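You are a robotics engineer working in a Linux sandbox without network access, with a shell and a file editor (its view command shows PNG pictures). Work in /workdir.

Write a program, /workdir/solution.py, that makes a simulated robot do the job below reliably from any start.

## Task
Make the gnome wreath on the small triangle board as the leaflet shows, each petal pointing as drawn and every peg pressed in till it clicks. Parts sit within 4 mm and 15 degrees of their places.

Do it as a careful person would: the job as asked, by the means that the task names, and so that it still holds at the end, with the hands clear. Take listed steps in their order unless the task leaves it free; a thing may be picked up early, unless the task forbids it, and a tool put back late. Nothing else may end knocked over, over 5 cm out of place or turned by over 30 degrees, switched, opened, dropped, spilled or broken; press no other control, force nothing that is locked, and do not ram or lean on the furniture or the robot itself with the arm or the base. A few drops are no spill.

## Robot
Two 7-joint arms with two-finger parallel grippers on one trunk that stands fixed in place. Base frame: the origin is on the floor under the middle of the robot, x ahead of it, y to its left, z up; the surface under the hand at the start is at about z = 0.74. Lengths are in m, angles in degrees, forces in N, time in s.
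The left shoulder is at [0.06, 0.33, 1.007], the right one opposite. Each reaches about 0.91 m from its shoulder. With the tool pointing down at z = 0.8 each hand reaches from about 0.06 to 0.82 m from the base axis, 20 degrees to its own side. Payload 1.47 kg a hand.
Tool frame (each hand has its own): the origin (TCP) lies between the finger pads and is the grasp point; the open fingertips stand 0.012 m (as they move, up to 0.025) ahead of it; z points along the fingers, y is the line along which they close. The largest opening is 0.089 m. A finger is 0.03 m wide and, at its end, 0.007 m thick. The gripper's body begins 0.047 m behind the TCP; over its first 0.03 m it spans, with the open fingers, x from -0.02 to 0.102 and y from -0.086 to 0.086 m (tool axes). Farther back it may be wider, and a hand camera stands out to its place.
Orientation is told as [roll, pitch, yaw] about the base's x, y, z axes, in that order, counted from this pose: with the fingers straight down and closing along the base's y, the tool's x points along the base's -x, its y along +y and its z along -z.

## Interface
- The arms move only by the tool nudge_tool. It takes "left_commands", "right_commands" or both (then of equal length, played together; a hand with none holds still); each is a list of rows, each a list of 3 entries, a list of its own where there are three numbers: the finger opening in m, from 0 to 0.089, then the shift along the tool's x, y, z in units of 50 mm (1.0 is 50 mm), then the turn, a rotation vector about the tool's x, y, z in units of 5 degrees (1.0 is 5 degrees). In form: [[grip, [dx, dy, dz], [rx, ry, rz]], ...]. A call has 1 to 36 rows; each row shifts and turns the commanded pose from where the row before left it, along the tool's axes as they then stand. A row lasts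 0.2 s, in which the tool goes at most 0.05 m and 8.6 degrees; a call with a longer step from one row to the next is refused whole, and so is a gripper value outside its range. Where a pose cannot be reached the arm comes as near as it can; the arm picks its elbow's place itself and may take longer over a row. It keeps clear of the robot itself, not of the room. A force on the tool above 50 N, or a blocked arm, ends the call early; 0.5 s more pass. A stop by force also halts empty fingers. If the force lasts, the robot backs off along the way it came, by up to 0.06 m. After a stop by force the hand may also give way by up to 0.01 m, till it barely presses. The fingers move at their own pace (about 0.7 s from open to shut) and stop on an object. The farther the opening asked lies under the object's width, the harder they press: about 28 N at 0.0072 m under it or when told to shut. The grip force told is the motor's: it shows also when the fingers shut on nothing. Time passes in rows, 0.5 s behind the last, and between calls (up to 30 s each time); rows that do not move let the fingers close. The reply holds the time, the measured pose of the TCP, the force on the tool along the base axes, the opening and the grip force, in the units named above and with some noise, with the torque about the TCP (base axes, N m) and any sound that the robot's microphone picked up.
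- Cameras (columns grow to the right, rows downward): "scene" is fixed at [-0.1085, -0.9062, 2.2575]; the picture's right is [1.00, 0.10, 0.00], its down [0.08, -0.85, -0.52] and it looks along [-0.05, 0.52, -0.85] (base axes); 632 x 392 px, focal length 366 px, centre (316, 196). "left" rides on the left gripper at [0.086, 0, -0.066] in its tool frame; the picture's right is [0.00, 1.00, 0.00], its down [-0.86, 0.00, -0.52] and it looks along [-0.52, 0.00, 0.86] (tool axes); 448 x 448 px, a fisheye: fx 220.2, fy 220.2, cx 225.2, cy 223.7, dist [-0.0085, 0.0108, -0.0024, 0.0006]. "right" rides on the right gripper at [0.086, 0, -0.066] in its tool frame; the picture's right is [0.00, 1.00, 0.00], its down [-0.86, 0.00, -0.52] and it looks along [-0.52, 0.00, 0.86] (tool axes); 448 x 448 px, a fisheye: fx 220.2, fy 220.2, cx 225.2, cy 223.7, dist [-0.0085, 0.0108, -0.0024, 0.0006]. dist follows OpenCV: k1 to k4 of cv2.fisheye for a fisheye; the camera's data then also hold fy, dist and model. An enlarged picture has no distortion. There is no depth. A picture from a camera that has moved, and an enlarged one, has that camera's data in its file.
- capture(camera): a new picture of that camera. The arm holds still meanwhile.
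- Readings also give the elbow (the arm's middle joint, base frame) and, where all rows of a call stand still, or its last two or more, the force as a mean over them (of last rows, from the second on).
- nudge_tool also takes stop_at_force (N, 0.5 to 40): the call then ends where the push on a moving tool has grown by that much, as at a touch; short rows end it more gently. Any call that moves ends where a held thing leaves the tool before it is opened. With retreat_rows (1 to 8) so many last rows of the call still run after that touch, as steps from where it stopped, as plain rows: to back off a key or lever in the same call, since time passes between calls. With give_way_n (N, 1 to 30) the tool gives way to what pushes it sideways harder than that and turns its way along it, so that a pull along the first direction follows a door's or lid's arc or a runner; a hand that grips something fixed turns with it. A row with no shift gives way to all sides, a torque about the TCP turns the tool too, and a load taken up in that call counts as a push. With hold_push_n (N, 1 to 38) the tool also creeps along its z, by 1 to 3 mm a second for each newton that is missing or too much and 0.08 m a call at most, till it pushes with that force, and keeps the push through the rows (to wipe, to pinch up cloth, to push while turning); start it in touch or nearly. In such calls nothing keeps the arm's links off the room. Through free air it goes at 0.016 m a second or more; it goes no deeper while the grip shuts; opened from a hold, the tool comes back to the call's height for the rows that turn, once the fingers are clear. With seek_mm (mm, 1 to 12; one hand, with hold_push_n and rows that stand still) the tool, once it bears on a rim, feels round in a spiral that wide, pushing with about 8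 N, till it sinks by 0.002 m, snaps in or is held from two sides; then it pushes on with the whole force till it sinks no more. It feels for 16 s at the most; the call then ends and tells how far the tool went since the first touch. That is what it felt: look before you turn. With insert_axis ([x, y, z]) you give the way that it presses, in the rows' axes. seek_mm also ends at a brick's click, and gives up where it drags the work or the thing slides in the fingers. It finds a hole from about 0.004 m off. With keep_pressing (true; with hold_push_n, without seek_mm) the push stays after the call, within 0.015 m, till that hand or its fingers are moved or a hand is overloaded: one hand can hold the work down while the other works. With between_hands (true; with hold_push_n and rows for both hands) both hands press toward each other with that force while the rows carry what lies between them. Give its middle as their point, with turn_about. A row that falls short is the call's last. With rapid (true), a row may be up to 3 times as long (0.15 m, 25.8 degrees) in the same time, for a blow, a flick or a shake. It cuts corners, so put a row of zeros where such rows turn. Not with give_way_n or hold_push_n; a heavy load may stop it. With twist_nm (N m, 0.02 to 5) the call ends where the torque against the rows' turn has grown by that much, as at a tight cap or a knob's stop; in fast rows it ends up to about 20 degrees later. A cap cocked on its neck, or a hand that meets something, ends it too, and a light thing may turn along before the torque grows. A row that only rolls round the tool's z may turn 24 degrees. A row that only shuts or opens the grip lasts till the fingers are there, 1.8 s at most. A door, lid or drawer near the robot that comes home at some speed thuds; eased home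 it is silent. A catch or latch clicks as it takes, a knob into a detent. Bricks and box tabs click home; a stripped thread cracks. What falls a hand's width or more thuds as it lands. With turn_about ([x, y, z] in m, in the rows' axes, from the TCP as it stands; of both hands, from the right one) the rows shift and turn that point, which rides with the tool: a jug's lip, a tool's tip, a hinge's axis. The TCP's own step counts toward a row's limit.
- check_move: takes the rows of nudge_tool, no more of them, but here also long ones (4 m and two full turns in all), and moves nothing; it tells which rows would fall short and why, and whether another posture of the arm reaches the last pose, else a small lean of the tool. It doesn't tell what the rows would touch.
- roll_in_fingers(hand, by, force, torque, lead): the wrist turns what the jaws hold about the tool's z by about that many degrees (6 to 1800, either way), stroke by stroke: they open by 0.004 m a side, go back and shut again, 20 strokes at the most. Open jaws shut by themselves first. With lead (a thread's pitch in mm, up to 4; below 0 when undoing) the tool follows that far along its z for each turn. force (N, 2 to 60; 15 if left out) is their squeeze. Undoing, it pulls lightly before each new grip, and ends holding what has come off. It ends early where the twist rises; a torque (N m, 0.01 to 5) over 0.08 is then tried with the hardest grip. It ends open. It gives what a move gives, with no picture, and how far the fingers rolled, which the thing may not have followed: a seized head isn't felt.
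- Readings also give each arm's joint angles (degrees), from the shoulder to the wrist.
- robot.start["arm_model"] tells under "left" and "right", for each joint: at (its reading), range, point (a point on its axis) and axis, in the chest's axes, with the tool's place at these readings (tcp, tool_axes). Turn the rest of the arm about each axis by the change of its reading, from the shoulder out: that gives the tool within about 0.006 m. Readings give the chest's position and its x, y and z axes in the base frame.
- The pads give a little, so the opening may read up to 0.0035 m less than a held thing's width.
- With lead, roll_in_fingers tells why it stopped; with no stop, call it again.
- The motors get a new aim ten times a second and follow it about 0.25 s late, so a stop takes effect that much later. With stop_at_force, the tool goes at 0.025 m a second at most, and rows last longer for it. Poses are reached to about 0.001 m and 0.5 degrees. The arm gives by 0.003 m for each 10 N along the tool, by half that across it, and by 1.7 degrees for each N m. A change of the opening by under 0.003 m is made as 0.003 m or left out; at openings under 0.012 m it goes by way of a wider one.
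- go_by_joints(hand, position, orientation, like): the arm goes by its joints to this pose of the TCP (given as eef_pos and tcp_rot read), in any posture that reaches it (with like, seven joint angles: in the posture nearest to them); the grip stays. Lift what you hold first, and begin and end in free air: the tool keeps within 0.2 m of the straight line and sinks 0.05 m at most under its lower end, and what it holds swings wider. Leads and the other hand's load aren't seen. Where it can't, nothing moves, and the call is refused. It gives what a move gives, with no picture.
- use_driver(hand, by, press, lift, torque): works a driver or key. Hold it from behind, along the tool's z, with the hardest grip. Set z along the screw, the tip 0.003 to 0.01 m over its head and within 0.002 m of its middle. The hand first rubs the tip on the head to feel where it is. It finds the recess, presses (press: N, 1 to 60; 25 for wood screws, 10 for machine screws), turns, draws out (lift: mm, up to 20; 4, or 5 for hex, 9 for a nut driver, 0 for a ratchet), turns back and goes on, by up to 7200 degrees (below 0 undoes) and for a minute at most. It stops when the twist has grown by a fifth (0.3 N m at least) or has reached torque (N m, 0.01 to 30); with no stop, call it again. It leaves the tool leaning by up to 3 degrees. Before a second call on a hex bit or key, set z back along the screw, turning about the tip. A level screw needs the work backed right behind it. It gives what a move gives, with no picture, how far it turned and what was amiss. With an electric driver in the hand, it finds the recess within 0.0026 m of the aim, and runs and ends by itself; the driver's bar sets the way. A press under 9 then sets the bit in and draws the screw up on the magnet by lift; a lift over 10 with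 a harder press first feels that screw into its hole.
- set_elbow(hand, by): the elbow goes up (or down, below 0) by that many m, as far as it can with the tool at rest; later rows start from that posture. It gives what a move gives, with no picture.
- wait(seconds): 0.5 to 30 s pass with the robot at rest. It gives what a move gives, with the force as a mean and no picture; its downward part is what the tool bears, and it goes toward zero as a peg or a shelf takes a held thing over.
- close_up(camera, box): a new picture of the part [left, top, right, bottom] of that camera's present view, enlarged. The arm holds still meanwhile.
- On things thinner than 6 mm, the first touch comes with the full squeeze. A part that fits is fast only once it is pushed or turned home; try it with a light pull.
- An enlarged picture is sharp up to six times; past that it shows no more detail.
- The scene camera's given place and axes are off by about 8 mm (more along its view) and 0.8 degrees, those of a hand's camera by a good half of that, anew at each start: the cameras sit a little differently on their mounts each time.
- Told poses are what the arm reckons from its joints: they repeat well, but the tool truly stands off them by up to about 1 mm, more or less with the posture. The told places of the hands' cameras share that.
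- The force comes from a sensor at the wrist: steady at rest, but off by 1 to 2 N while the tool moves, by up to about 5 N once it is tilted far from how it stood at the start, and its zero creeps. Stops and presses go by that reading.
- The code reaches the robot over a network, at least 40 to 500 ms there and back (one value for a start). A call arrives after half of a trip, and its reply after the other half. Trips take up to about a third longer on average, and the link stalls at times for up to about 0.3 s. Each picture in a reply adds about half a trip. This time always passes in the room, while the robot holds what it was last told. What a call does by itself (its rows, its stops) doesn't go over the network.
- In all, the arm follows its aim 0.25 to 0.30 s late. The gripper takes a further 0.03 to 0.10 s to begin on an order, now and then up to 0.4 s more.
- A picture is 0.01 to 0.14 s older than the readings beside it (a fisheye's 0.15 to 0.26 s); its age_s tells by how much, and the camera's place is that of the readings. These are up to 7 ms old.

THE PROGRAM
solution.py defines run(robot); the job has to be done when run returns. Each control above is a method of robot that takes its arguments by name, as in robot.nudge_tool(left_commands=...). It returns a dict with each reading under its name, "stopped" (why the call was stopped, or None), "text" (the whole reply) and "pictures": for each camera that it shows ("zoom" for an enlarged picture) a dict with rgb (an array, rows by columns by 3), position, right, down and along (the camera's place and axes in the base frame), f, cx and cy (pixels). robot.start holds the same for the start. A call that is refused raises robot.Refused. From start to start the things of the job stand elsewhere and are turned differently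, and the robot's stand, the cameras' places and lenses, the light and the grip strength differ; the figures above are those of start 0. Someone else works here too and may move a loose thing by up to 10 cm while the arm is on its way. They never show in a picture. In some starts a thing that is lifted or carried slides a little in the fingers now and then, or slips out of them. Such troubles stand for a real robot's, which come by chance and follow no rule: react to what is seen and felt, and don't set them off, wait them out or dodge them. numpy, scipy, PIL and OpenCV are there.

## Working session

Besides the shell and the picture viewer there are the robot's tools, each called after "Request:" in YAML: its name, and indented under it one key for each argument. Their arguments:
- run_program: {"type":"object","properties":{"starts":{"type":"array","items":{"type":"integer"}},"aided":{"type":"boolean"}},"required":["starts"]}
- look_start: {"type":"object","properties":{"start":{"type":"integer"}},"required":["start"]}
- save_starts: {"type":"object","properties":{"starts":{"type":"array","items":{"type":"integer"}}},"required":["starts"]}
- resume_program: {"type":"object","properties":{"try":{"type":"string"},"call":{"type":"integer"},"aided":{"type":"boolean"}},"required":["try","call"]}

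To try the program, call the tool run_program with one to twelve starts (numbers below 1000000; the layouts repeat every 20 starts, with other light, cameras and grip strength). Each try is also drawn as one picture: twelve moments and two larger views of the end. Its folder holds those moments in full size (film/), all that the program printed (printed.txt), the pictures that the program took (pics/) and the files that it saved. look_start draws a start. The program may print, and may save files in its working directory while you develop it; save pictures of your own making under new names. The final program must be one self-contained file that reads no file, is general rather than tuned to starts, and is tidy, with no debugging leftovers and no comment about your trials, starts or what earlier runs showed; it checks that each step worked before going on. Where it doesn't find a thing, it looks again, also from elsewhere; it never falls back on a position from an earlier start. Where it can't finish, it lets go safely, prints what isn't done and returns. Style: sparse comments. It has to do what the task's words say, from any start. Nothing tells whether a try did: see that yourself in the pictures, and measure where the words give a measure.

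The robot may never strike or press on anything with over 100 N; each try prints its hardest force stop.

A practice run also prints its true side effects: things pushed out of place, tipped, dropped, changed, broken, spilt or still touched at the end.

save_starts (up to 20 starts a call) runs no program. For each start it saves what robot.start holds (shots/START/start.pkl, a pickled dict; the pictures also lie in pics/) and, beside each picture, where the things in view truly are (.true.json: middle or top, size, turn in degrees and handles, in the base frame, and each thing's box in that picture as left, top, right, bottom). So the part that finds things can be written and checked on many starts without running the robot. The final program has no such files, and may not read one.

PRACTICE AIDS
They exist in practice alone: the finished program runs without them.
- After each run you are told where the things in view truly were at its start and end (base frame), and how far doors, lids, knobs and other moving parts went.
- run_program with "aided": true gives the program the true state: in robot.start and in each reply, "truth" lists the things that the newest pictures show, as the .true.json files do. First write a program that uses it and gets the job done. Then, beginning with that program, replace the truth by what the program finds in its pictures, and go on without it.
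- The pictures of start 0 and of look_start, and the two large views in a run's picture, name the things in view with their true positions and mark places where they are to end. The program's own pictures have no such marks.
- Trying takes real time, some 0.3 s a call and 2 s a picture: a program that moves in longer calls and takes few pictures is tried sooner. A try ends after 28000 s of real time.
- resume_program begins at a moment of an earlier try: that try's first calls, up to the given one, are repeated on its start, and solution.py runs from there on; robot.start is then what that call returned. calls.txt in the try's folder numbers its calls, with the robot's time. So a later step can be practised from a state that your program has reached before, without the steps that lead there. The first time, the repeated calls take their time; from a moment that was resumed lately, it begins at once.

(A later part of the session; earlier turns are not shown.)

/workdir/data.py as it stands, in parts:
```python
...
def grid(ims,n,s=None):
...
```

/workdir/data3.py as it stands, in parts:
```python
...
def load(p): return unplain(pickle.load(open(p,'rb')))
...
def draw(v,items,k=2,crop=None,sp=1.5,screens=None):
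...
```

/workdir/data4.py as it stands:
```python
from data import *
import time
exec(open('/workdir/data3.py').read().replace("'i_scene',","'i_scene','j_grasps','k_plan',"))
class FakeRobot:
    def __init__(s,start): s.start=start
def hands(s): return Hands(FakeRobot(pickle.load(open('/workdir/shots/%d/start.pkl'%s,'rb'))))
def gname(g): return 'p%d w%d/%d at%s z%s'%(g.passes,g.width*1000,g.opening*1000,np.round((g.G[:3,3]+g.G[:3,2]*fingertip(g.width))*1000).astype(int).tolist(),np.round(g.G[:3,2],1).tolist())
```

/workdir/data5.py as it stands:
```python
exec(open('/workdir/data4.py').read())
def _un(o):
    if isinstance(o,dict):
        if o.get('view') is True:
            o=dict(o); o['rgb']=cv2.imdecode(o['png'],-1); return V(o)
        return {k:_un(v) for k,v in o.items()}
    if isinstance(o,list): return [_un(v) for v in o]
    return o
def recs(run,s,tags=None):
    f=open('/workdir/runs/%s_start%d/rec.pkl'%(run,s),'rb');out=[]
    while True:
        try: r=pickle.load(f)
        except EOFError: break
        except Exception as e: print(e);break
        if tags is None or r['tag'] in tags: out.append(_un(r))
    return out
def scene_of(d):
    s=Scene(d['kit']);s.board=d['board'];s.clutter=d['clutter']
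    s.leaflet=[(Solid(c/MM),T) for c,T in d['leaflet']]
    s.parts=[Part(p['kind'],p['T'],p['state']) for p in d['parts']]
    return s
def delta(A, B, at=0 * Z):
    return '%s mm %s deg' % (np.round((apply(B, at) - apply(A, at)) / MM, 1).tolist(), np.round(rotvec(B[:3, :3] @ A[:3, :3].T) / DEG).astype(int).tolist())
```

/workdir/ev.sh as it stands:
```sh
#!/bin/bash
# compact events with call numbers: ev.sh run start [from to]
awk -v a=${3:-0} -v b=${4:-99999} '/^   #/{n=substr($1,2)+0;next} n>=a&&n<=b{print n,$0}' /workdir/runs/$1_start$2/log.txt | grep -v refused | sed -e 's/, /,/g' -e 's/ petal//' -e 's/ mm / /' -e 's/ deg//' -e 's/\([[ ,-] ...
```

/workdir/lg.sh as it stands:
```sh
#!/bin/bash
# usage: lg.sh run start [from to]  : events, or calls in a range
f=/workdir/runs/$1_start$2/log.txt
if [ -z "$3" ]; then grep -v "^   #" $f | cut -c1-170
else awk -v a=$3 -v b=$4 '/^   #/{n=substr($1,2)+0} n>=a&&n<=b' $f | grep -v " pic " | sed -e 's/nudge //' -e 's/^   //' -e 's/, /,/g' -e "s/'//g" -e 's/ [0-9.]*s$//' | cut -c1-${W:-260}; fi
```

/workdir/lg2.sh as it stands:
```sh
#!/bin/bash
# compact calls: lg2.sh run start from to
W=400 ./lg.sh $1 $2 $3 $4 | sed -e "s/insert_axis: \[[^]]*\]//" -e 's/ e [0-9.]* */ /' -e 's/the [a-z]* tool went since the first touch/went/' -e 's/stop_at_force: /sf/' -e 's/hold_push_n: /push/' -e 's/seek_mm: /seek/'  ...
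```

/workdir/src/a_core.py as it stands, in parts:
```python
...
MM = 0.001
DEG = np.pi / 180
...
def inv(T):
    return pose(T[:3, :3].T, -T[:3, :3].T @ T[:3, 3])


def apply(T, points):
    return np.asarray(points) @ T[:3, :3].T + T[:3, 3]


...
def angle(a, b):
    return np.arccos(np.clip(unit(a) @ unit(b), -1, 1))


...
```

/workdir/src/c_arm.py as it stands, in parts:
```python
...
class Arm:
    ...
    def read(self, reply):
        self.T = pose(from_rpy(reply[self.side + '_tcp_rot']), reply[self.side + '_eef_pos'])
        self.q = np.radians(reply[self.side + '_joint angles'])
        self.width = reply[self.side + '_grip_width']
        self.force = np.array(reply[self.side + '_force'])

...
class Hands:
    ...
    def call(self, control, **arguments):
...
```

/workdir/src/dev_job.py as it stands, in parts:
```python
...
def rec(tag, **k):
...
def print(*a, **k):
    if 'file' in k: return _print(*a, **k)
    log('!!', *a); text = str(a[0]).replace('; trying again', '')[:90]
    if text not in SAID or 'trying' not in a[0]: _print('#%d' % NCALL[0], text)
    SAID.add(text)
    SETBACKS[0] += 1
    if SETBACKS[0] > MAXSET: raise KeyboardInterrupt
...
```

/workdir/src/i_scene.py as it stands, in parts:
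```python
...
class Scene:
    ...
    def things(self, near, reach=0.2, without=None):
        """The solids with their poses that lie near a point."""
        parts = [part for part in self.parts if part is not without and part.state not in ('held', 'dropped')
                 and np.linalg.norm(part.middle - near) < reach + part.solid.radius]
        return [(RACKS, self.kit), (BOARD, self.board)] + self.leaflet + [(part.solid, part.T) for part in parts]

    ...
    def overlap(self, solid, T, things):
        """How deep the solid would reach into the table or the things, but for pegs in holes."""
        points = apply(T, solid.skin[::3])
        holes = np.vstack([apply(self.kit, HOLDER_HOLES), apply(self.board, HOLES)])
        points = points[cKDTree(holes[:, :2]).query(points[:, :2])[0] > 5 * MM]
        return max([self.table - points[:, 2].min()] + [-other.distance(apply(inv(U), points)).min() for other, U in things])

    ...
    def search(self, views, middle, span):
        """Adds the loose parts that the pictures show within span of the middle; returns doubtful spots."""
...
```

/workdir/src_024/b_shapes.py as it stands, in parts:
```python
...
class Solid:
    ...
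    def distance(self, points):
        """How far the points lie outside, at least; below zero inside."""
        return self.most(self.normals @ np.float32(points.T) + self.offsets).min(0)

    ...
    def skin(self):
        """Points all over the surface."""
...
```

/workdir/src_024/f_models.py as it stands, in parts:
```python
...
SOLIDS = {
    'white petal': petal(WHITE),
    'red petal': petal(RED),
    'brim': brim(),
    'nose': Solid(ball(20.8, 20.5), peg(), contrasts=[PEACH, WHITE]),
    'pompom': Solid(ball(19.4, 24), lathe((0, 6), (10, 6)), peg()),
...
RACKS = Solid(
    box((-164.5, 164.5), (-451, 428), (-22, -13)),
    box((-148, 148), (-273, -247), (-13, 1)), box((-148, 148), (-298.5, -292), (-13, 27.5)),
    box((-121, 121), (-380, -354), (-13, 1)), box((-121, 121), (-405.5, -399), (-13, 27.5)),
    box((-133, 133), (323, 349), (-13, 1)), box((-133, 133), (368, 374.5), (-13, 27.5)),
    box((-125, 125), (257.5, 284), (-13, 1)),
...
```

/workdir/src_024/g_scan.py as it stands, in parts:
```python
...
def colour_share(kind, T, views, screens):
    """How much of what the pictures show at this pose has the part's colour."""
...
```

Request:
run_program:
  starts: [27,38,41,42,44,49,53,55,57,58]

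```text
start 27: the program ran to its end; ended at 2803 s after 1430 calls; force stops 3, the hardest at 50 N; side effects: none; picture: runs/028_start27/film.png
truly, at the start (base frame, m): white peg petal middle [0.255, -0.25, 0.782], turned -90.0 degrees; white peg petal middle [0.309, -0.25, 0.782], turned -90.0 degrees; white peg petal middle [0.363, -0.25, 0.782], turned -90.0 degrees; white peg petal middle [0.417, -0.25, 0.782], turned -90.0 degrees; white peg petal middle [0.535, -0.238, 0.769], turned -169.0 degrees; white peg petal middle [0.415, -0.167, 0.768], turned -179.0 degrees; white peg petal middle [0.282, -0.357, 0.782], turned -90.0 degrees; white peg petal middle [0.336, -0.357, 0.782], turned -90.0 degrees; white peg petal middle [0.39, -0.357, 0.782], turned -90.0 degrees; white peg petal middle [0.444, -0.357, 0.782], turned -90.0 degrees; white peg petal middle [0.547, -0.364, 0.763], turned -25.0 degrees; red peg petal middle [0.275, 0.492, 0.749], turned -47.0 degrees; red peg petal middle [0.33, 0.42, 0.782], turned -90.0 degrees; red peg petal middle [0.39, 0.42, 0.782], turned -90.0 degrees; red peg petal middle [0.45, 0.42, 0.782], turned -90.0 degrees; red peg petal middle [0.51, 0.42, 0.782], turned -90.0 degrees
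truly, at the end (base frame, m): white peg petal middle [0.325, -0.071, 0.781], turned -90.0 degrees; white peg petal middle [0.369, -0.084, 0.781], turned -90.0 degrees; white peg petal middle [0.304, -0.112, 0.781], turned -89.0 degrees; white peg petal middle [0.435, -0.124, 0.781], turned -90.0 degrees; white peg petal middle [0.393, -0.136, 0.781], turned -87.0 degrees; white peg petal middle [0.479, -0.111, 0.781], turned -90.0 degrees; white peg petal middle [0.445, -0.031, 0.781], turned -90.0 degrees; white peg petal middle [0.457, -0.071, 0.781], turned -90.0 degrees; white peg petal middle [0.413, -0.084, 0.781], turned -90.0 degrees; white peg petal middle [0.347, -0.124, 0.781], turned -90.0 degrees; white peg petal middle [0.515, -0.393, 0.763], turned -97.0 degrees; red peg petal middle [0.275, 0.492, 0.749], turned -47.0 degrees; red peg petal middle [0.33, 0.421, 0.782], turned -91.0 degrees; red peg petal middle [0.39, 0.42, 0.782], turned -91.0 degrees; red peg petal middle [0.45, 0.42, 0.782], turned -91.0 degrees; red peg petal middle [0.51, 0.42, 0.782], turned -91.0 degrees
#450 the fingers didn't close on the white petal as meant
#1415 Giving up: too many tries at a white petal.
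#1430 Not pressed in: 1 x white petal, 2 x red petal, 3 x red petal, 1 x pompom, 1 x snowflake

start 38: the program ran to its end; ended at 2163 s after 1001 calls; force stops 0; side effects: none; picture: runs/028_start38/film.png
truly, at the start (base frame, m): white peg petal middle [0.255, -0.4, 0.782], turned -90.0 degrees; white peg petal middle [0.309, -0.4, 0.782], turned -90.0 degrees; white peg petal middle [0.363, -0.4, 0.782], turned -90.0 degrees; white peg petal middle [0.438, -0.32, 0.753], turned -28.0 degrees; white peg petal middle [0.343, -0.307, 0.768], turned 177.0 degrees; white peg petal middle [0.581, -0.466, 0.757], turned -101.0 degrees; white peg petal middle [0.282, -0.507, 0.782], turned -90.0 degrees; white peg petal middle [0.336, -0.507, 0.782], turned -90.0 degrees; white peg petal middle [0.39, -0.507, 0.782], turned -90.0 degrees; white peg petal middle [0.444, -0.507, 0.782], turned -90.0 degrees; white peg petal middle [0.498, -0.427, 0.753], turned 31.0 degrees; red peg petal middle [0.27, 0.27, 0.782], turned -90.0 degrees; red peg petal middle [0.33, 0.27, 0.782], turned -90.0 degrees; red peg petal middle [0.39, 0.27, 0.782], turned -90.0 degrees; red peg petal middle [0.45, 0.27, 0.782], turned -90.0 degrees; red peg petal middle [0.543, 0.271, 0.768], turned -111.0 degrees
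truly, at the end (base frame, m): white peg petal middle [0.326, -0.223, 0.781], turned -89.0 degrees; white peg petal middle [0.445, -0.183, 0.781], turned -90.0 degrees; white peg petal middle [0.391, -0.288, 0.781], turned -90.0 degrees; white peg petal middle [0.435, -0.276, 0.781], turned -90.0 degrees; white peg petal middle [0.479, -0.263, 0.781], turned -90.0 degrees; white peg petal middle [0.337, -0.183, 0.781], turned -90.0 degrees; white peg petal middle [0.413, -0.236, 0.781], turned -90.0 degrees; white peg petal middle [0.303, -0.263, 0.781], turned -90.0 degrees; white peg petal middle [0.347, -0.276, 0.781], turned -90.0 degrees; white peg petal middle [0.369, -0.236, 0.781], turned -90.0 degrees; white peg petal middle [0.454, -0.223, 0.781], turned -94.0 degrees; red peg petal middle [0.346, -0.032, 0.781], turned -92.0 degrees; red peg petal middle [0.436, -0.032, 0.781], turned -89.0 degrees; red peg petal middle [0.393, -0.032, 0.781], turned -93.0 degrees; red peg petal middle [0.414, 0.008, 0.781], turned -91.0 degrees; red peg petal middle [0.368, 0.008, 0.781], turned -90.0 degrees
#276 the white petal slipped out
#303 nudge_tool was refused (row 1 steps farther than a row can; nothing moved)
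#596 the red petal slipped out
#689 the fingers didn't close on the red petal as meant
#925 the fingers didn't close on the snowflake as meant
#1000 The wreath is done.

start 41: the program ran to its end; ended at 1744 s after 726 calls; force stops 0; side effects: none; picture: runs/028_start41/film.png
truly, at the start (base frame, m): white peg petal middle [0.355, -0.3, 0.782], turned -90.0 degrees; white peg petal middle [0.409, -0.3, 0.782], turned -90.0 degrees; white peg petal middle [0.463, -0.3, 0.782], turned -90.0 degrees; white peg petal middle [0.517, -0.3, 0.782], turned -90.0 degrees; white peg petal middle [0.571, -0.3, 0.782], turned -90.0 degrees; white peg petal middle [0.694, -0.328, 0.743], turned -39.0 degrees; white peg petal middle [0.382, -0.407, 0.782], turned -90.0 degrees; white peg petal middle [0.436, -0.407, 0.782], turned -90.0 degrees; white peg petal middle [0.49, -0.407, 0.782], turned -90.0 degrees; white peg petal middle [0.544, -0.407, 0.782], turned -90.0 degrees; white peg petal middle [0.598, -0.407, 0.782], turned -90.0 degrees; red peg petal middle [0.37, 0.37, 0.782], turned -90.0 degrees; red peg petal middle [0.43, 0.37, 0.782], turned -90.0 degrees; red peg petal middle [0.49, 0.37, 0.782], turned -90.0 degrees; red peg petal middle [0.55, 0.37, 0.782], turned -90.0 degrees; red peg petal middle [0.61, 0.37, 0.782], turned -90.0 degrees
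truly, at the end (base frame, m): white peg petal middle [0.544, -0.084, 0.781], turned -91.0 degrees; white peg petal middle [0.578, -0.164, 0.781], turned -90.0 degrees; white peg petal middle [0.446, -0.177, 0.781], turned -90.0 degrees; white peg petal middle [0.402, -0.164, 0.781], turned -90.0 degrees; white peg petal middle [0.534, -0.177, 0.781], turned -90.0 degrees; white peg petal middle [0.489, -0.189, 0.781], turned -91.0 degrees; white peg petal middle [0.436, -0.084, 0.781], turned -90.0 degrees; white peg petal middle [0.468, -0.137, 0.781], turned -90.0 degrees; white peg petal middle [0.424, -0.124, 0.781], turned -90.0 degrees; white peg petal middle [0.512, -0.137, 0.781], turned -90.0 degrees; white peg petal middle [0.556, -0.124, 0.781], turned -90.0 degrees; red peg petal middle [0.444, 0.066, 0.781], turned -90.0 degrees; red peg petal middle [0.467, 0.106, 0.781], turned -90.0 degrees; red peg petal middle [0.513, 0.106, 0.781], turned -91.0 degrees; red peg petal middle [0.491, 0.066, 0.781], turned -91.0 degrees; red peg petal middle [0.537, 0.066, 0.781], turned -92.0 degrees
#726 The wreath is done.

start 42: the program ran to its end; ended at 3084 s after 1651 calls; force stops 1, the hardest at 50 N; side effects: none; picture: runs/028_start42/film.png
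truly, at the start (base frame, m): white peg petal middle [0.305, -0.35, 0.782], turned -90.0 degrees; white peg petal middle [0.359, -0.35, 0.782], turned -90.0 degrees; white peg petal middle [0.413, -0.35, 0.782], turned -90.0 degrees; white peg petal middle [0.548, -0.258, 0.768], turned -2.0 degrees; white peg petal middle [0.462, -0.268, 0.768], turned 177.0 degrees; white peg petal middle [0.627, -0.342, 0.765], turned -176.0 degrees; white peg petal middle [0.332, -0.457, 0.782], turned -90.0 degrees; white peg petal middle [0.386, -0.457, 0.782], turned -90.0 degrees; white peg petal middle [0.44, -0.457, 0.782], turned -90.0 degrees; white peg petal middle [0.494, -0.457, 0.782], turned -90.0 degrees; white peg petal middle [0.548, -0.457, 0.782], turned -90.0 degrees; red peg petal middle [0.301, 0.374, 0.768], turned -46.0 degrees; red peg petal middle [0.38, 0.32, 0.782], turned -90.0 degrees; red peg petal middle [0.44, 0.32, 0.782], turned -90.0 degrees; red peg petal middle [0.5, 0.32, 0.782], turned -90.0 degrees; red peg petal middle [0.599, 0.335, 0.763], turned -132.0 degrees
truly, at the end (base frame, m): white peg petal middle [0.496, -0.201, 0.784], turned -108.0 degrees; white peg petal middle [0.369, -0.202, 0.782], turned -108.0 degrees; white peg petal middle [0.503, -0.287, 0.786], turned -108.0 degrees; white peg petal middle [0.411, -0.284, 0.784], turned -109.0 degrees; white peg petal middle [0.335, -0.233, 0.782], turned -109.0 degrees; white peg petal middle [0.458, -0.286, 0.785], turned -107.0 degrees; white peg petal middle [0.393, -0.167, 0.782], turned -109.0 degrees; white peg petal middle [0.495, -0.243, 0.785], turned -108.0 degrees; white peg petal middle [0.448, -0.241, 0.784], turned -109.0 degrees; white peg petal middle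 [0.374, -0.259, 0.783], turned -108.0 degrees; white peg petal middle [0.407, -0.228, 0.783], turned -108.0 degrees; red peg petal middle [0.533, -0.055, 0.783], turned -105.0 degrees; red peg petal middle [0.49, -0.041, 0.782], turned -107.0 degrees; red peg petal middle [0.481, 0.004, 0.781], turned -108.0 degrees; red peg petal middle [0.49, -0.016, 0.782], turned -53.0 degrees; red peg petal middle [0.773, 0.203, 0.758], turned 158.0 degrees
#550 the fingers didn't close on the red petal as meant
#1514 the red petal slipped out
#1637 Giving up: too many tries at a red petal.
#1651 Not pressed in: 1 x red petal, 1 x red petal, 1 x pompom, 1 x snowflake

start 44: the program ran to its end; ended at 1633 s after 845 calls; force stops 0; side effects: none; picture: runs/028_start44/film.png
truly, at the start (base frame, m): white peg petal middle [0.255, -0.3, 0.782], turned -90.0 degrees; white peg petal middle [0.309, -0.3, 0.782], turned -90.0 degrees; white peg petal middle [0.599, -0.399, 0.759], turned -114.0 degrees; white peg petal middle [0.417, -0.3, 0.782], turned -90.0 degrees; white peg petal middle [0.471, -0.3, 0.782], turned -90.0 degrees; white peg petal middle [0.579, -0.251, 0.761], turned 148.0 degrees; white peg petal middle [0.282, -0.407, 0.782], turned -90.0 degrees; white peg petal middle [0.336, -0.407, 0.782], turned -90.0 degrees; white peg petal middle [0.39, -0.407, 0.782], turned -90.0 degrees; white peg petal middle [0.444, -0.407, 0.782], turned -90.0 degrees; white peg petal middle [0.498, -0.407, 0.782], turned -90.0 degrees; red peg petal middle [0.27, 0.37, 0.782], turned -90.0 degrees; red peg petal middle [0.33, 0.37, 0.782], turned -90.0 degrees; red peg petal middle [0.39, 0.37, 0.782], turned -90.0 degrees; red peg petal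 middle [0.45, 0.37, 0.782], turned -90.0 degrees; red peg petal middle [0.581, 0.403, 0.757], turned 67.0 degrees
truly, at the end (base frame, m): white peg petal middle [0.441, -0.082, 0.781], turned -91.0 degrees; white peg petal middle [0.452, -0.122, 0.781], turned -91.0 degrees; white peg petal middle [0.385, -0.186, 0.781], turned -91.0 degrees; white peg petal middle [0.473, -0.162, 0.781], turned -91.0 degrees; white peg petal middle [0.341, -0.173, 0.781], turned -90.0 degrees; white peg petal middle [0.429, -0.175, 0.781], turned -91.0 degrees; white peg petal middle [0.332, -0.08, 0.781], turned -91.0 degrees; white peg petal middle [0.32, -0.12, 0.781], turned -91.0 degrees; white peg petal middle [0.364, -0.133, 0.781], turned -90.0 degrees; white peg petal middle [0.408, -0.134, 0.781], turned -90.0 degrees; white peg petal middle [0.297, -0.159, 0.781], turned -90.0 degrees; red peg petal middle [0.345, 0.07, 0.781], turned -94.0 degrees; red peg petal middle [0.436, 0.069, 0.781], turned -93.0 degrees; red peg petal middle [0.391, 0.07, 0.781], turned -95.0 degrees; red peg petal middle [0.367, 0.11, 0.781], turned -91.0 degrees; red peg petal middle [0.412, 0.109, 0.781], turned -90.0 degrees
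#773 the fingers didn't close on the snowflake as meant
#845 The wreath is done.

start 49: the program ran to its end; ended at 1677 s after 807 calls; force stops 0; side effects: none; picture: runs/028_start49/film.png
truly, at the start (base frame, m): white peg petal middle [0.255, -0.35, 0.782], turned -90.0 degrees; white peg petal middle [0.307, -0.257, 0.768], turned -171.0 degrees; white peg petal middle [0.363, -0.35, 0.782], turned -90.0 degrees; white peg petal middle [0.417, -0.35, 0.782], turned -90.0 degrees; white peg petal middle [0.471, -0.35, 0.782], turned -90.0 degrees; white peg petal middle [0.525, -0.35, 0.782], turned -90.0 degrees; white peg petal middle [0.282, -0.457, 0.782], turned -90.0 degrees; white peg petal middle [0.336, -0.457, 0.782], turned -90.0 degrees; white peg petal middle [0.39, -0.457, 0.782], turned -90.0 degrees; white peg petal middle [0.444, -0.457, 0.782], turned -90.0 degrees; white peg petal middle [0.575, -0.451, 0.757], turned -81.0 degrees; red peg petal middle [0.281, 0.375, 0.768], turned -58.0 degrees; red peg petal middle [0.33, 0.32, 0.782], turned -90.0 degrees; red peg petal middle [0.39, 0.32, 0.782], turned -90.0 degrees; red peg petal middle [0.448, 0.33, 0.781], turned 98.0 degrees; red peg petal middle [0.52, 0.36, 0.768], turned 179.0 degrees
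truly, at the end (base frame, m): white peg petal middle [0.446, -0.132, 0.781], turned -89.0 degrees; white peg petal middle [0.391, -0.237, 0.781], turned -91.0 degrees; white peg petal middle [0.37, -0.185, 0.781], turned -90.0 degrees; white peg petal middle [0.479, -0.212, 0.781], turned -90.0 degrees; white peg petal middle [0.348, -0.225, 0.781], turned -90.0 degrees; white peg petal middle [0.414, -0.185, 0.781], turned -90.0 degrees; white peg petal middle [0.337, -0.132, 0.781], turned -91.0 degrees; white peg petal middle [0.326, -0.172, 0.781], turned -90.0 degrees; white peg petal middle [0.458, -0.172, 0.781], turned -90.0 degrees; white peg petal middle [0.303, -0.212, 0.781], turned -90.0 degrees; white peg petal middle [0.435, -0.225, 0.781], turned -90.0 degrees; red peg petal middle [0.346, 0.018, 0.781], turned -91.0 degrees; red peg petal middle [0.438, 0.018, 0.781], turned -90.0 degrees; red peg petal middle [0.368, 0.058, 0.781], turned -90.0 degrees; red peg petal middle [0.391, 0.018, 0.781], turned -89.0 degrees; red peg petal middle [0.414, 0.058, 0.781], turned -90.0 degrees
#807 The wreath is done.

start 53: the program ran to its end; ended at 1913 s after 882 calls; force stops 0; side effects: none; picture: runs/028_start53/film.png
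truly, at the start (base frame, m): white peg petal middle [0.305, -0.2, 0.782], turned -90.0 degrees; white peg petal middle [0.359, -0.2, 0.782], turned -90.0 degrees; white peg petal middle [0.413, -0.2, 0.782], turned -90.0 degrees; white peg petal middle [0.621, -0.298, 0.761], turned -135.0 degrees; white peg petal middle [0.521, -0.2, 0.782], turned -90.0 degrees; white peg petal middle [0.634, -0.188, 0.761], turned 172.0 degrees; white peg petal middle [0.332, -0.307, 0.782], turned -90.0 degrees; white peg petal middle [0.386, -0.307, 0.782], turned -90.0 degrees; white peg petal middle [0.372, -0.112, 0.768], turned 175.0 degrees; white peg petal middle [0.494, -0.307, 0.782], turned -90.0 degrees; white peg petal middle [0.548, -0.307, 0.782], turned -90.0 degrees; red peg petal middle [0.275, 0.464, 0.759], turned 113.0 degrees; red peg petal middle [0.38, 0.47, 0.782], turned -90.0 degrees; red peg petal middle [0.44, 0.47, 0.782], turned -90.0 degrees; red peg petal middle [0.5, 0.47, 0.782], turned -90.0 degrees; red peg petal middle [0.614, 0.445, 0.754], turned 123.0 degrees
truly, at the end (base frame, m): white peg petal middle [0.496, 0.017, 0.781], turned -89.0 degrees; white peg petal middle [0.42, -0.036, 0.781], turned -90.0 degrees; white peg petal middle [0.508, -0.023, 0.781], turned -90.0 degrees; white peg petal middle [0.464, -0.036, 0.781], turned -90.0 degrees; white peg petal middle [0.398, -0.076, 0.781], turned -91.0 degrees; white peg petal middle [0.442, -0.088, 0.781], turned -90.0 degrees; white peg petal middle [0.389, 0.017, 0.781], turned -88.0 degrees; white peg petal middle [0.376, -0.023, 0.781], turned -90.0 degrees; white peg petal middle [0.486, -0.076, 0.781], turned -91.0 degrees; white peg petal middle [0.53, -0.063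, 0.781], turned -90.0 degrees; white peg petal middle [0.354, -0.063, 0.781], turned -90.0 degrees; red peg petal middle [0.394, 0.167, 0.781], turned -87.0 degrees; red peg petal middle [0.485, 0.168, 0.781], turned -86.0 degrees; red peg petal middle [0.419, 0.208, 0.781], turned -90.0 degrees; red peg petal middle [0.443, 0.168, 0.781], turned -92.0 degrees; red peg petal middle [0.469, 0.207, 0.781], turned -97.0 degrees
#882 The wreath is done.

start 55: the program ran to its end; ended at 1934 s after 960 calls; force stops 0; side effects: none; picture: runs/028_start55/film.png
truly, at the start (base frame, m): white peg petal middle [0.305, -0.25, 0.782], turned -90.0 degrees; white peg petal middle [0.359, -0.25, 0.782], turned -90.0 degrees; white peg petal middle [0.358, -0.152, 0.768], turned -165.0 degrees; white peg petal middle [0.438, -0.221, 0.773], turned -103.0 degrees; white peg petal middle [0.516, -0.168, 0.768], turned 0.0 degrees; white peg petal middle [0.619, -0.278, 0.759], turned 57.0 degrees; white peg petal middle [0.262, -0.33, 0.763], turned -143.0 degrees; white peg petal middle [0.386, -0.357, 0.782], turned -90.0 degrees; white peg petal middle [0.44, -0.357, 0.782], turned -90.0 degrees; white peg petal middle [0.505, -0.273, 0.768], turned 32.0 degrees; white peg petal middle [0.548, -0.357, 0.782], turned -90.0 degrees; red peg petal middle [0.32, 0.42, 0.782], turned -90.0 degrees; red peg petal middle [0.38, 0.42, 0.782], turned -90.0 degrees; red peg petal middle [0.44, 0.42, 0.782], turned -90.0 degrees; red peg petal middle [0.5, 0.42, 0.782], turned -90.0 degrees; red peg petal middle [0.565, 0.444, 0.768], turned 119.0 degrees
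truly, at the end (base frame, m): white peg petal middle [0.507, -0.072, 0.781], turned -90.0 degrees; white peg petal middle [0.386, -0.032, 0.781], turned -91.0 degrees; white peg petal middle [0.443, -0.137, 0.781], turned -87.0 degrees; white peg petal middle [0.528, -0.112, 0.781], turned -91.0 degrees; white peg petal middle [0.484, -0.125, 0.781], turned -91.0 degrees; white peg petal middle [0.353, -0.112, 0.781], turned -90.0 degrees; white peg petal middle [0.375, -0.072, 0.781], turned -90.0 degrees; white peg petal middle [0.495, -0.032, 0.781], turned -90.0 degrees; white peg petal middle [0.462, -0.085, 0.781], turned -90.0 degrees; white peg petal middle [0.418, -0.085, 0.781], turned -91.0 degrees; white peg petal middle [0.396, -0.125, 0.781], turned -91.0 degrees; red peg petal middle [0.395, 0.118, 0.781], turned -90.0 degrees; red peg petal middle [0.486, 0.118, 0.781], turned -89.0 degrees; red peg petal middle [0.464, 0.158, 0.781], turned -90.0 degrees; red peg petal middle [0.418, 0.158, 0.781], turned -90.0 degrees; red peg petal middle [0.439, 0.118, 0.781], turned -88.0 degrees
#169 the white petal slipped out
#568 the brim isn't where it was
#960 The wreath is done.

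start 57: the program ran to its end; ended at 3742 s after 1690 calls; force stops 0; side effects: none; picture: runs/028_start57/film.png
truly, at the start (base frame, m): white peg petal middle [0.291, -0.175, 0.768], turned -95.0 degrees; white peg petal middle [0.359, -0.25, 0.782], turned -90.0 degrees; white peg petal middle [0.413, -0.25, 0.782], turned -90.0 degrees; white peg petal middle [0.467, -0.25, 0.782], turned -90.0 degrees; white peg petal middle [0.576, -0.232, 0.77], turned 2.0 degrees; white peg petal middle [0.517, -0.165, 0.768], turned 16.0 degrees; white peg petal middle [0.396, -0.157, 0.768], turned 176.0 degrees; white peg petal middle [0.386, -0.357, 0.782], turned -90.0 degrees; white peg petal middle [0.44, -0.357, 0.782], turned -90.0 degrees; white peg petal middle [0.494, -0.357, 0.782], turned -90.0 degrees; white peg petal middle [0.623, -0.32, 0.761], turned 167.0 degrees; red peg petal middle [0.295, 0.497, 0.761], turned 121.0 degrees; red peg petal middle [0.38, 0.42, 0.782], turned -90.0 degrees; red peg petal middle [0.44, 0.42, 0.782], turned -90.0 degrees; red peg petal middle [0.5, 0.42, 0.782], turned -90.0 degrees; red peg petal middle [0.597, 0.412, 0.749], turned 102.0 degrees
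truly, at the end (base frame, m): white peg petal middle [0.403, -0.104, 0.781], turned -89.0 degrees; white peg petal middle [0.38, -0.051, 0.781], turned -89.0 degrees; white peg petal middle [0.512, -0.048, 0.781], turned -88.0 degrees; white peg petal middle [0.467, -0.062, 0.781], turned -91.0 degrees; white peg petal middle [0.579, -0.205, 0.769], turned -1.0 degrees; white peg petal middle [0.359, -0.092, 0.781], turned -90.0 degrees; white peg petal middle [0.535, -0.088, 0.781], turned -89.0 degrees; white peg petal middle [0.5, -0.008, 0.781], turned -88.0 degrees; white peg petal middle [0.491, -0.102, 0.781], turned -90.0 degrees; white peg petal middle [0.424, -0.063, 0.781], turned -90.0 degrees; white peg petal middle [0.447, -0.115, 0.781], turned -90.0 degrees; red peg petal middle [0.291, 0.508, 0.761], turned 124.0 degrees; red peg petal middle [0.375, 0.441, 0.782], turned -90.0 degrees; red peg petal middle [0.435, 0.442, 0.782], turned -90.0 degrees; red peg petal middle [0.495, 0.443, 0.782], turned -90.0 degrees; red peg petal middle [0.591, 0.435, 0.749], turned 94.0 degrees
#368 the white petal is caught on something
#585 the white petal isn't where it was
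#683 the right hand met something on its way in
#1400 the fingers didn't close on the white petal as meant
#1678 Giving up: too many tries at a white petal.
#1690 Not pressed in: 1 x white petal, 2 x red petal, 3 x red petal, 1 x pompom, 1 x snowflake

start 58: the program ran to its end; ended at 3282 s after 1420 calls; force stops 0; side effects: none; picture: runs/028_start58/film.png
truly, at the start (base frame, m): white peg petal middle [0.255, -0.4, 0.782], turned -90.0 degrees; white peg petal middle [0.309, -0.4, 0.782], turned -90.0 degrees; white peg petal middle [0.363, -0.4, 0.782], turned -90.0 degrees; white peg petal middle [0.438, -0.32, 0.753], turned -27.0 degrees; white peg petal middle [0.343, -0.307, 0.768], turned 177.0 degrees; white peg petal middle [0.581, -0.465, 0.757], turned -101.0 degrees; white peg petal middle [0.282, -0.507, 0.782], turned -90.0 degrees; white peg petal middle [0.336, -0.507, 0.782], turned -90.0 degrees; white peg petal middle [0.39, -0.507, 0.782], turned -90.0 degrees; white peg petal middle [0.444, -0.507, 0.782], turned -90.0 degrees; white peg petal middle [0.498, -0.427, 0.753], turned 31.0 degrees; red peg petal middle [0.27, 0.27, 0.782], turned -90.0 degrees; red peg petal middle [0.33, 0.27, 0.782], turned -90.0 degrees; red peg petal middle [0.39, 0.27, 0.782], turned -90.0 degrees; red peg petal middle [0.45, 0.27, 0.782], turned -90.0 degrees; red peg petal middle [0.543, 0.271, 0.768], turned -111.0 degrees
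truly, at the end (base frame, m): white peg petal middle [0.46, -0.186, 0.781], turned -82.0 degrees; white peg petal middle [0.423, -0.239, 0.781], turned -90.0 degrees; white peg petal middle [0.401, -0.291, 0.781], turned -90.0 degrees; white peg petal middle [0.446, -0.279, 0.781], turned -89.0 degrees; white peg petal middle [0.489, -0.266, 0.781], turned -90.0 degrees; white peg petal middle [0.581, -0.465, 0.757], turned -102.0 degrees; white peg petal middle [0.379, -0.239, 0.781], turned -90.0 degrees; white peg petal middle [0.313, -0.266, 0.781], turned -90.0 degrees; white peg petal middle [0.357, -0.279, 0.781], turned -90.0 degrees; white peg petal middle [0.467, -0.226, 0.781], turned -90.0 degrees; white peg petal middle [0.333, -0.226, 0.781], turned -92.0 degrees; red peg petal middle [0.27, 0.27, 0.782], turned -90.0 degrees; red peg petal middle [0.33, 0.27, 0.782], turned -91.0 degrees; red peg petal middle [0.39, 0.27, 0.782], turned -91.0 degrees; red peg petal middle [0.45, 0.27, 0.782], turned -91.0 degrees; red peg petal middle [0.543, 0.271, 0.768], turned -111.0 degrees
#603 the white petal isn't where it was
#620 the white petal slipped out
#1408 Giving up: too many tries at a white petal.
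#1420 Not pressed in: 1 x white petal, 2 x red petal, 3 x red petal, 1 x pompom, 1 x snowflake
```

```bash
cd /workdir; cp solution.py sol_028.py; ./ev.sh 028 27 425 800 | head -90
```

```text
425 BOARD .85 [.5,.2,-] [0,0,0]
431 === FILL white [54,-41,]
444 EXAMINE white [ .548 -.365 .762] True [.1,-,-.9] [1,0,0]
444 PICK white loose [ .548 -.365 .762] right p1 w43/59 at[44,0,36] z[-.4,,.9] t11
446 LAST .67 [.5,-.7,] [0,0,0]
450 !! the fingers didn't close on the white as meant
451 PICK white racked [ .283 -.359 .782] right p0 w17/33 at[-5,0,6] z[,,-1] t0
453 LAST .69 [-.3,.1,-] [0,0,0]
467 INS .58 w14.9 [.6,-.1,-1.8] [0,0,0]
467 PRESS right t0 goal [.4458 .0094 .7913]
469 BOARD .86 [-.2,1,] [0,0,0]
476 === FILL white [-54,-41,]
487 EXAMINE white [ .547 -.371 .763] True [4.2,4.4,.5] [-3,1,-15]
487 PICK white loose [ .547 -.371 .763] right p1 w43/59 at[44,0,36] z[-.4,,.9] t12
489 LAST .76 [-.3,,-] [0,0,0]
493 !! the fingers didn't close on the white as meant
516 LOOKFOR [ .546 -.371 .763] 1 []
516 EXAMINE white [ .546 -.371 .763] False [,,] [0,0,0]
527 EXAMINE white [ .541 -.377 .764] True [-,-,-.3] [0,0,0]
527 PICK white loose [ .541 -.377 .764] right p1 w43/59 at[44,0,36] z[-.4,,.9] t10
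529 LAST .63 [-.2,-.6,] [0,0,0]
533 !! the fingers didn't close on the white as meant
556 LOOKFOR [ .541 -.378 .764] 1 []
556 EXAMINE white [ .541 -.378 .764] False [,,] [0,0,0]
567 EXAMINE white [ .53 -.384 .764] True [.1,-.3,-] [1,0,0]
567 PICK white loose [ .53 -.384 .764] right p1 w43/59 at[44,0,36] z[-.4,,.9] t9
569 LAST .66 [.4,-1,] [0,0,0]
573 !! the fingers didn't close on the white as meant
585 EXAMINE white [ .525 -.39 .763] True [2.9,-2.3,-.2] [0,2,-12]
585 PICK white loose [ .525 -.39 .763] right p1 w43/59 at[44,0,36] z[-.4,,.9] t9
587 LAST .75 [.6,.3,-] [0,0,0]
591 !! the fingers didn't close on the white as meant
603 EXAMINE white [ .52 -.393 .763] True [1.2,-2.7,.2] [0,1,-9]
603 PICK white loose [ .52 -.393 .763] right p1 w43/59 at[44,0,36] z[-.4,,.9] t10
605 LAST .63 [-.2,-.1,] [0,0,0]
609 !! the fingers didn't close on the white as meant
622 LOOKFOR [ .466 -.476 .745] 1 []
648 LOOKFOR [ .516 -.391 .746] 0 ['white']
648 EXAMINE white [ .516 -.391 .746] False [,,] [0,0,0]
662 LOOKFOR [ .466 -.476 .745] 1 []
687 LOOKFOR [ .512 -.396 .764] 0 ['white']
687 EXAMINE white [ .512 -.396 .764] False [,,] [0,0,0]
701 LOOKFOR [ .466 -.476 .745] 1 []
726 LOOKFOR [ .514 -.392 .748] 1 []
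726 EXAMINE white [ .514 -.392 .748] False [,,] [0,0,0]
750 LOOKFOR [ .513 -.394 .745] 0 ['white']
750 EXAMINE white [ .513 -.394 .745] False [,,] [0,0,0]
763 LOOKFOR [ .45 -.406 .756] 0 ['white']
775 LOOKFOR [ .466 -.476 .745] 1 []
```

```bash
cd /workdir && for s in 27 42 57 58; do echo $s; ./ev.sh 028 $s | awk '{print $2}' | sort | uniq -c | sort -rn | tr '\n' ' '; echo; done; ./ev.sh 028 58 590 900 | head -50
```

```text
27
     49 LOOKFOR      18 PICK      18 LAST      18 EXAMINE      14 INS      13 ===      12 PRESS      12 BOARD       8 !!       2 STOCK       2 HO 
42
     55 LOOKFOR      22 INS      21 LAST      19 PICK      18 ===      17 PRESS      17 BOARD      12 EXAMINE       5 HO       4 !!       3 STOCK       2 TAMP 
57
     49 LOOKFOR      29 PICK      29 LAST      28 EXAMINE      19 !!      17 INS      13 ===      12 PRESS      12 BOARD       5 HO       2 STOCK       1 DRAG 
58
     59 LOOKFOR      15 LAST      14 PICK      13 INS      13 ===      12 PRESS      12 BOARD       7 EXAMINE       4 !!       2 STOCK       1 TAMP       1 HO 
590 LOOKFOR [ .481 -.162 .782] 1 []
601 EXAMINE white [ .451 -.214 .793] True [.5,.7,.4] [-1,1,1]
601 PICK white loose [ .451 -.214 .793] right p0 w17/33 at[-5,0,6] z[,,-1] t47
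603 LAST .32 [-.4,-.2,-] [0,0,0]
603 !! the white isn't where it was
614 EXAMINE white [ .451 -.18 .8 ] True [2.6,112.7,-22.9] [177,0,18]
614 PICK white loose [ .451 -.18 .8 ] right p1 w43/59 at[44,0,36] z[-.4,,.9] t28 skew 16
616 LAST .41 [-2.6,.1,] [0,0,3]
620 !! the white slipped out
632 LOOKFOR [ .481 -.184 .76 ] 1 []
632 EXAMINE white [ .481 -.184 .76 ] False [,,] [0,0,0]
654 LOOKFOR [ .461 -.182 .798] 0 ['white']
654 EXAMINE white [ .461 -.182 .798] False [,,] [0,0,0]
665 LOOKFOR [ .371 -.221 .784] 0 ['white']
678 LOOKFOR [ .581 -.102 .765] 0 ['white']
691 LOOKFOR [.478 .372 .761] 0 ['white']
707 LOOKFOR [ .203 -.149 .76 ] 0 ['white']
724 LOOKFOR [ .162 -.06 .75 ] 0 ['white']
739 LOOKFOR [.352 .422 .766] 0 ['white']
751 LOOKFOR [.424 .455 .767] 0 ['white']
764 LOOKFOR [ .577 -.465 .739] 0 ['white']
777 LOOKFOR [.505 .42 .778] 0 ['white']
793 LOOKFOR [.19 .401 .76 ] 0 ['white']
810 LOOKFOR [.202 .463 .764] 0 ['white']
827 LOOKFOR [.138 .372 .755] 0 ['white']
842 LOOKFOR [ .51 -.428 .778] 0 ['white']
856 LOOKFOR [ .473 -.627 .756] 0 ['white']
868 LOOKFOR [ .52 -.584 .754] 0 ['white']
881 LOOKFOR [ .261 -.566 .759] 0 ['white']
897 LOOKFOR [ .611 -.632 .755] 0 ['white']
```

```bash
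cd /workdir && ./ev.sh 028 58 0 40 | head -5;  ./ev.sh 028 58 520 603; echo; ./lg2.sh 028 58 545 580 | grep -v pic | cut -c1-150; grep STOCK runs/028_start58/log.txt | cut -c1-300
```

```text
532 TAMP white
534 LAST .52 [-,.6,] [0,0,5]
539 === FILL white [-54,-41,]
551 LOOKFOR [ .169 -.069 .743] 0 ['white']
567 LOOKFOR [.412 .416 .76 ] 0 ['white']
579 LOOKFOR [ .572 -.099 .756] 0 ['white']
590 LOOKFOR [ .481 -.162 .782] 1 []
601 EXAMINE white [ .451 -.214 .793] True [.5,.7,.4] [-1,1,1]
601 PICK white loose [ .451 -.214 .793] right p0 w17/33 at[-5,0,6] z[,,-1] t47
603 LAST .32 [-.4,-.2,-] [0,0,0]
603 !! the white isn't where it was

#546 1246.8 r 11  [.1684,-.0688,.9093] [-.1,-.2,-150.0] F [.7,.3,.0] w.0887  
#548 1250.3 r 11  [.1683,-.0683,.9098] [.0,.0,-80.0] F [.7,.2,-.5] w.0887  
#550 1254.0 r 11  [.1676,-.0685,.9099] [.1,.0,-9.8] F [.7,.2,-.3] w.0887  
LOOKFOR [ 0.169 -.069  0.743] 0 [white petal]
#552 1258.3 set_e r 0 {by: 0.3} [.168,-.0685,.91] [.1,.0,-9.9] F [.9,.3,-.3] w.0887  {right OOR: row 1}  SHORT
#553 1262.2 r 14  [.3604,-.5402,1.0503] [.0,.1,-89.9] F [.8,.1,-.7] w.0887  
#554 1264.9 go_by r 0  [.36,-.5401,1.0492] [-.2,-.1,-89.9] F [.5,.2,-.5] w.0887  
#555 1272.6 l 34  [.4116,.4164,.9098] [.0,.3,10.1] F [-.3,-.4,-.2] w.0887  
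#556 1274.2 set_e l 0 {by: 0.3} [.4118,.416,.9097] [.0,.3,9.9] F [-.3,.1,.0] w.0887  {left OOR: row 1}  SHORT
#557 1275.8 l 3  [.412,.416,.9101] [.2,-.1,9.9] F [-.3,.2,.2] w.0887  
#559 1284.4 l 36  [.412,.4161,.9099] [-.1,.0,80.3] F [-.2,.1,.1] w.0887  
#560 1285.5 l 1  [.412,.4161,.9099] [-.1,.0,80.4] F [-.2,.1,.0] w.0887  
#562 1289.1 l 11  [.412,.4162,.9098] [.0,.1,150.0] F [-.2,.0,.2] w.0887  
#564 1292.7 l 11  [.4119,.4165,.9095] [.1,.1,-140.0] F [-.1,-.1,.0] w.0887  
#566 1296.4 l 11  [.4117,.4162,.9095] [.2,-.1,-70.0] F [-.2,-.1,.2] w.0887  
LOOKFOR [.412 0.416 0.76 ] 0 [white petal]
#568 1311.2 l 25  [.3603,.5396,1.0501] [-.1,-.2,90.0] F [-.3,-.5,.2] w.0887  
#569 1314.9 r 13  [.5738,-.098,.9155] [.3,-.1,-10.2] F [.7,.1,-.9] w.0887  
#570 1316.4 r 3  [.5738,-.0985,.9147] [.0,.2,-9.8] F [.9,.0,-.6] w.0887  
#572 1320.0 r 11  [.5725,-.099,.9142] [.2,-.1,-80.1] F [.9,.2,-.4] w.0887  
#574 1323.7 r 11  [.5723,-.0991,.9138] [.1,.1,-150.0] F [.9,.1,-.5] w.0887  
#576 1327.3 r 11  [.5726,-.0987,.9139] [.0,-.1,140.2] F [.7,.2,-.5] w.0887  
#578 1330.9 r 11  [.5723,-.0985,.9141] [-.2,.1,69.9] F [.8,.0,-.5] w.0887  
LOOKFOR [ 0.572 -.099  0.756] 0 [white petal]
#580 1335.4 r 3  [.4809,-.1619,.9104] [-.3,.0,69.9] F [.9,.7,-.1] w.0887  
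STOCK 14 19 ['white petal'] [ 0.3907 -0.1028  0.7618] [('white petal', [0.58, -0.47, 0.74]), ('white petal', [0.35, 0.42, 0.77]), ('white petal', [0.5, 0.36, 0.77])]
STOCK 5 19 ['white petal'] [ 0.401  -0.1081  0.7618] [('white petal', [0.58, -0.47, 0.74]), ('white petal', [0.58, -0.47, 0.74]), ('white petal', [0.5, 0.36, 0.77])]
```

```bash
cd /workdir && cat > t36.py <<'EOF'
exec(open('data5.py').read())
import sys
# usage: run start tag:call[:n] ...   draws views with all parts
run,s=sys.argv[1],int(sys.argv[2]);want=[a.split(':') for a in sys.argv[3:]]
f=open('runs/%s_start%d/rec.pkl'%(run,s),'rb');ims=[]
while True:
    try: r=pickle.load(f)
    except Exception: break
    for w in want:
        if r['tag']==w[0] and r['call']==int(w[1]):
            r=_un(r)
            if r['tag']=='inspect':
                ims+=[draw(v,[(SOLIDS[r['kind']],r['fit'])],1) for v in r['views']];break
            sc=scene_of(r['scene']);items=[(p.solid,p.T,(0,255,0) if p.state=='loose' else (0,160,255)) for p in sc.parts if p.state not in('held','dropped')]
            vs=r['views'] if len(w)<3 else [r['views'][int(k)] for k in w[2].split(',')]
            ims+=[draw(v,items,1,sp=3) for v in vs];break
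n=min(len(ims),int(__import__('os').environ.get('N',5)))
cv2.imwrite('tmp/a.png',grid(ims,n,min(1500//n,450))[...,::-1])
EOF
export OMP_NUM_THREADS=1 OPENBLAS_NUM_THREADS=1; N=4 timeout 300 python3 t36.py 028 58 lookfor:590:0,2 examine:601:0,2 examine:614:0,2 lookfor:764:0,2
```

```text
(no output)
```

View /workdir/tmp/a.png

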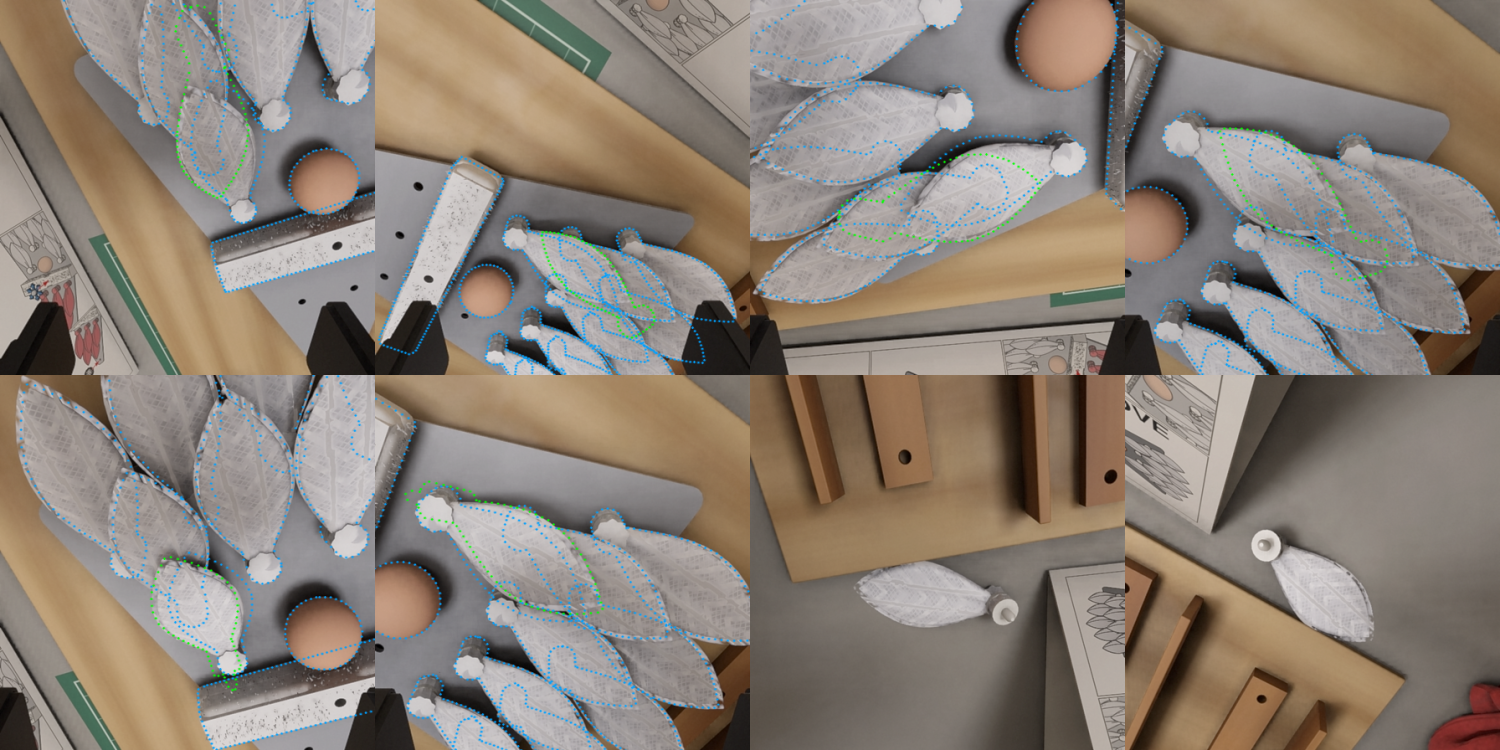

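```bash
cd /workdir && cat > t37.py <<'EOF'
exec(open('data5.py').read())
import sys
# run start call kind : redo a look_for, printing every candidate
run,s,c=sys.argv[1],int(sys.argv[2]),int(sys.argv[3])
f=open('runs/%s_start%d/rec.pkl'%(run,s),'rb')
while True:
    r=pickle.load(f)
    if r['tag'] in('lookfor','examine') and r['call']==c: break
r=_un(r);sc=scene_of(r['scene']);views=r['views'];spot=r['spot'] if 'spot' in r else apply(r['part']['T'],SOLIDS[r['part']['kind']].middle)
sc.parts=[p for p in sc.parts if not(p.state=='loose' and np.linalg.norm(p.middle-spot)<.12)]
_r=Scene.refit;fits=[]
def refit(self,kind,starts,vs,without=None):
    fit,sure=_r(self,kind,starts,vs,without);so=SOLIDS[kind];th=self.things(apply(fit.T,so.middle),.12)
    P=apply(fit.T,so.skin[::3])
    print(kind,apply(fit.T,so.middle).round(3),'stem %d'%(angle(fit.T[:3,2],Z)/DEG),'n%d sc %.2f tr %.2f merit %.1f col %.2f'%(len(vs),fit.score,fit.trace,fit.merit,colour_share(kind,fit.T,vs,th)),'overlap %.1f table %.1f'%(self.overlap(so,fit.T,th)/MM,(self.table-P[:,2].min())/MM),[round(float(-o.distance(apply(inv(U),P)).min()/MM),1) for o,U in th[:3]],sure)
    fits.append((so,fit.T,(0,255,0) if sure else (255,0,255)));return fit,sure
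Scene.refit=refit
sc.search(views,spot,.11*np.ones(2))
items=fits+[(RACKS,sc.kit,(255,0,0))]+[(*l,(0,0,255)) for l in sc.leaflet]
cv2.imwrite('tmp/a.png',grid([draw(v,items,1,sp=2.5) for v in views],5,300)[...,::-1])
EOF
export OMP_NUM_THREADS=1 OPENBLAS_NUM_THREADS=1; timeout 300 python3 t37.py 028 58 764
```

```text
white petal [ 0.669 -0.441  0.775] stem 80 n5 sc 0.07 tr 0.12 merit -6.0 col 1.00 overlap 5.2 table 5.2 [-76.5, -204.2, 3.9] False
white petal [ 0.58  -0.466  0.737] stem 30 n5 sc 0.70 tr 0.80 merit 37.3 col 1.00 overlap 10.6 table 8.6 [-0.3, -158.4, 10.6] False
white petal [ 0.58  -0.466  0.737] stem 30 n5 sc 0.70 tr 0.80 merit 37.3 col 1.00 overlap 10.6 table 8.6 [-0.3, -158.4, 10.6] False
```

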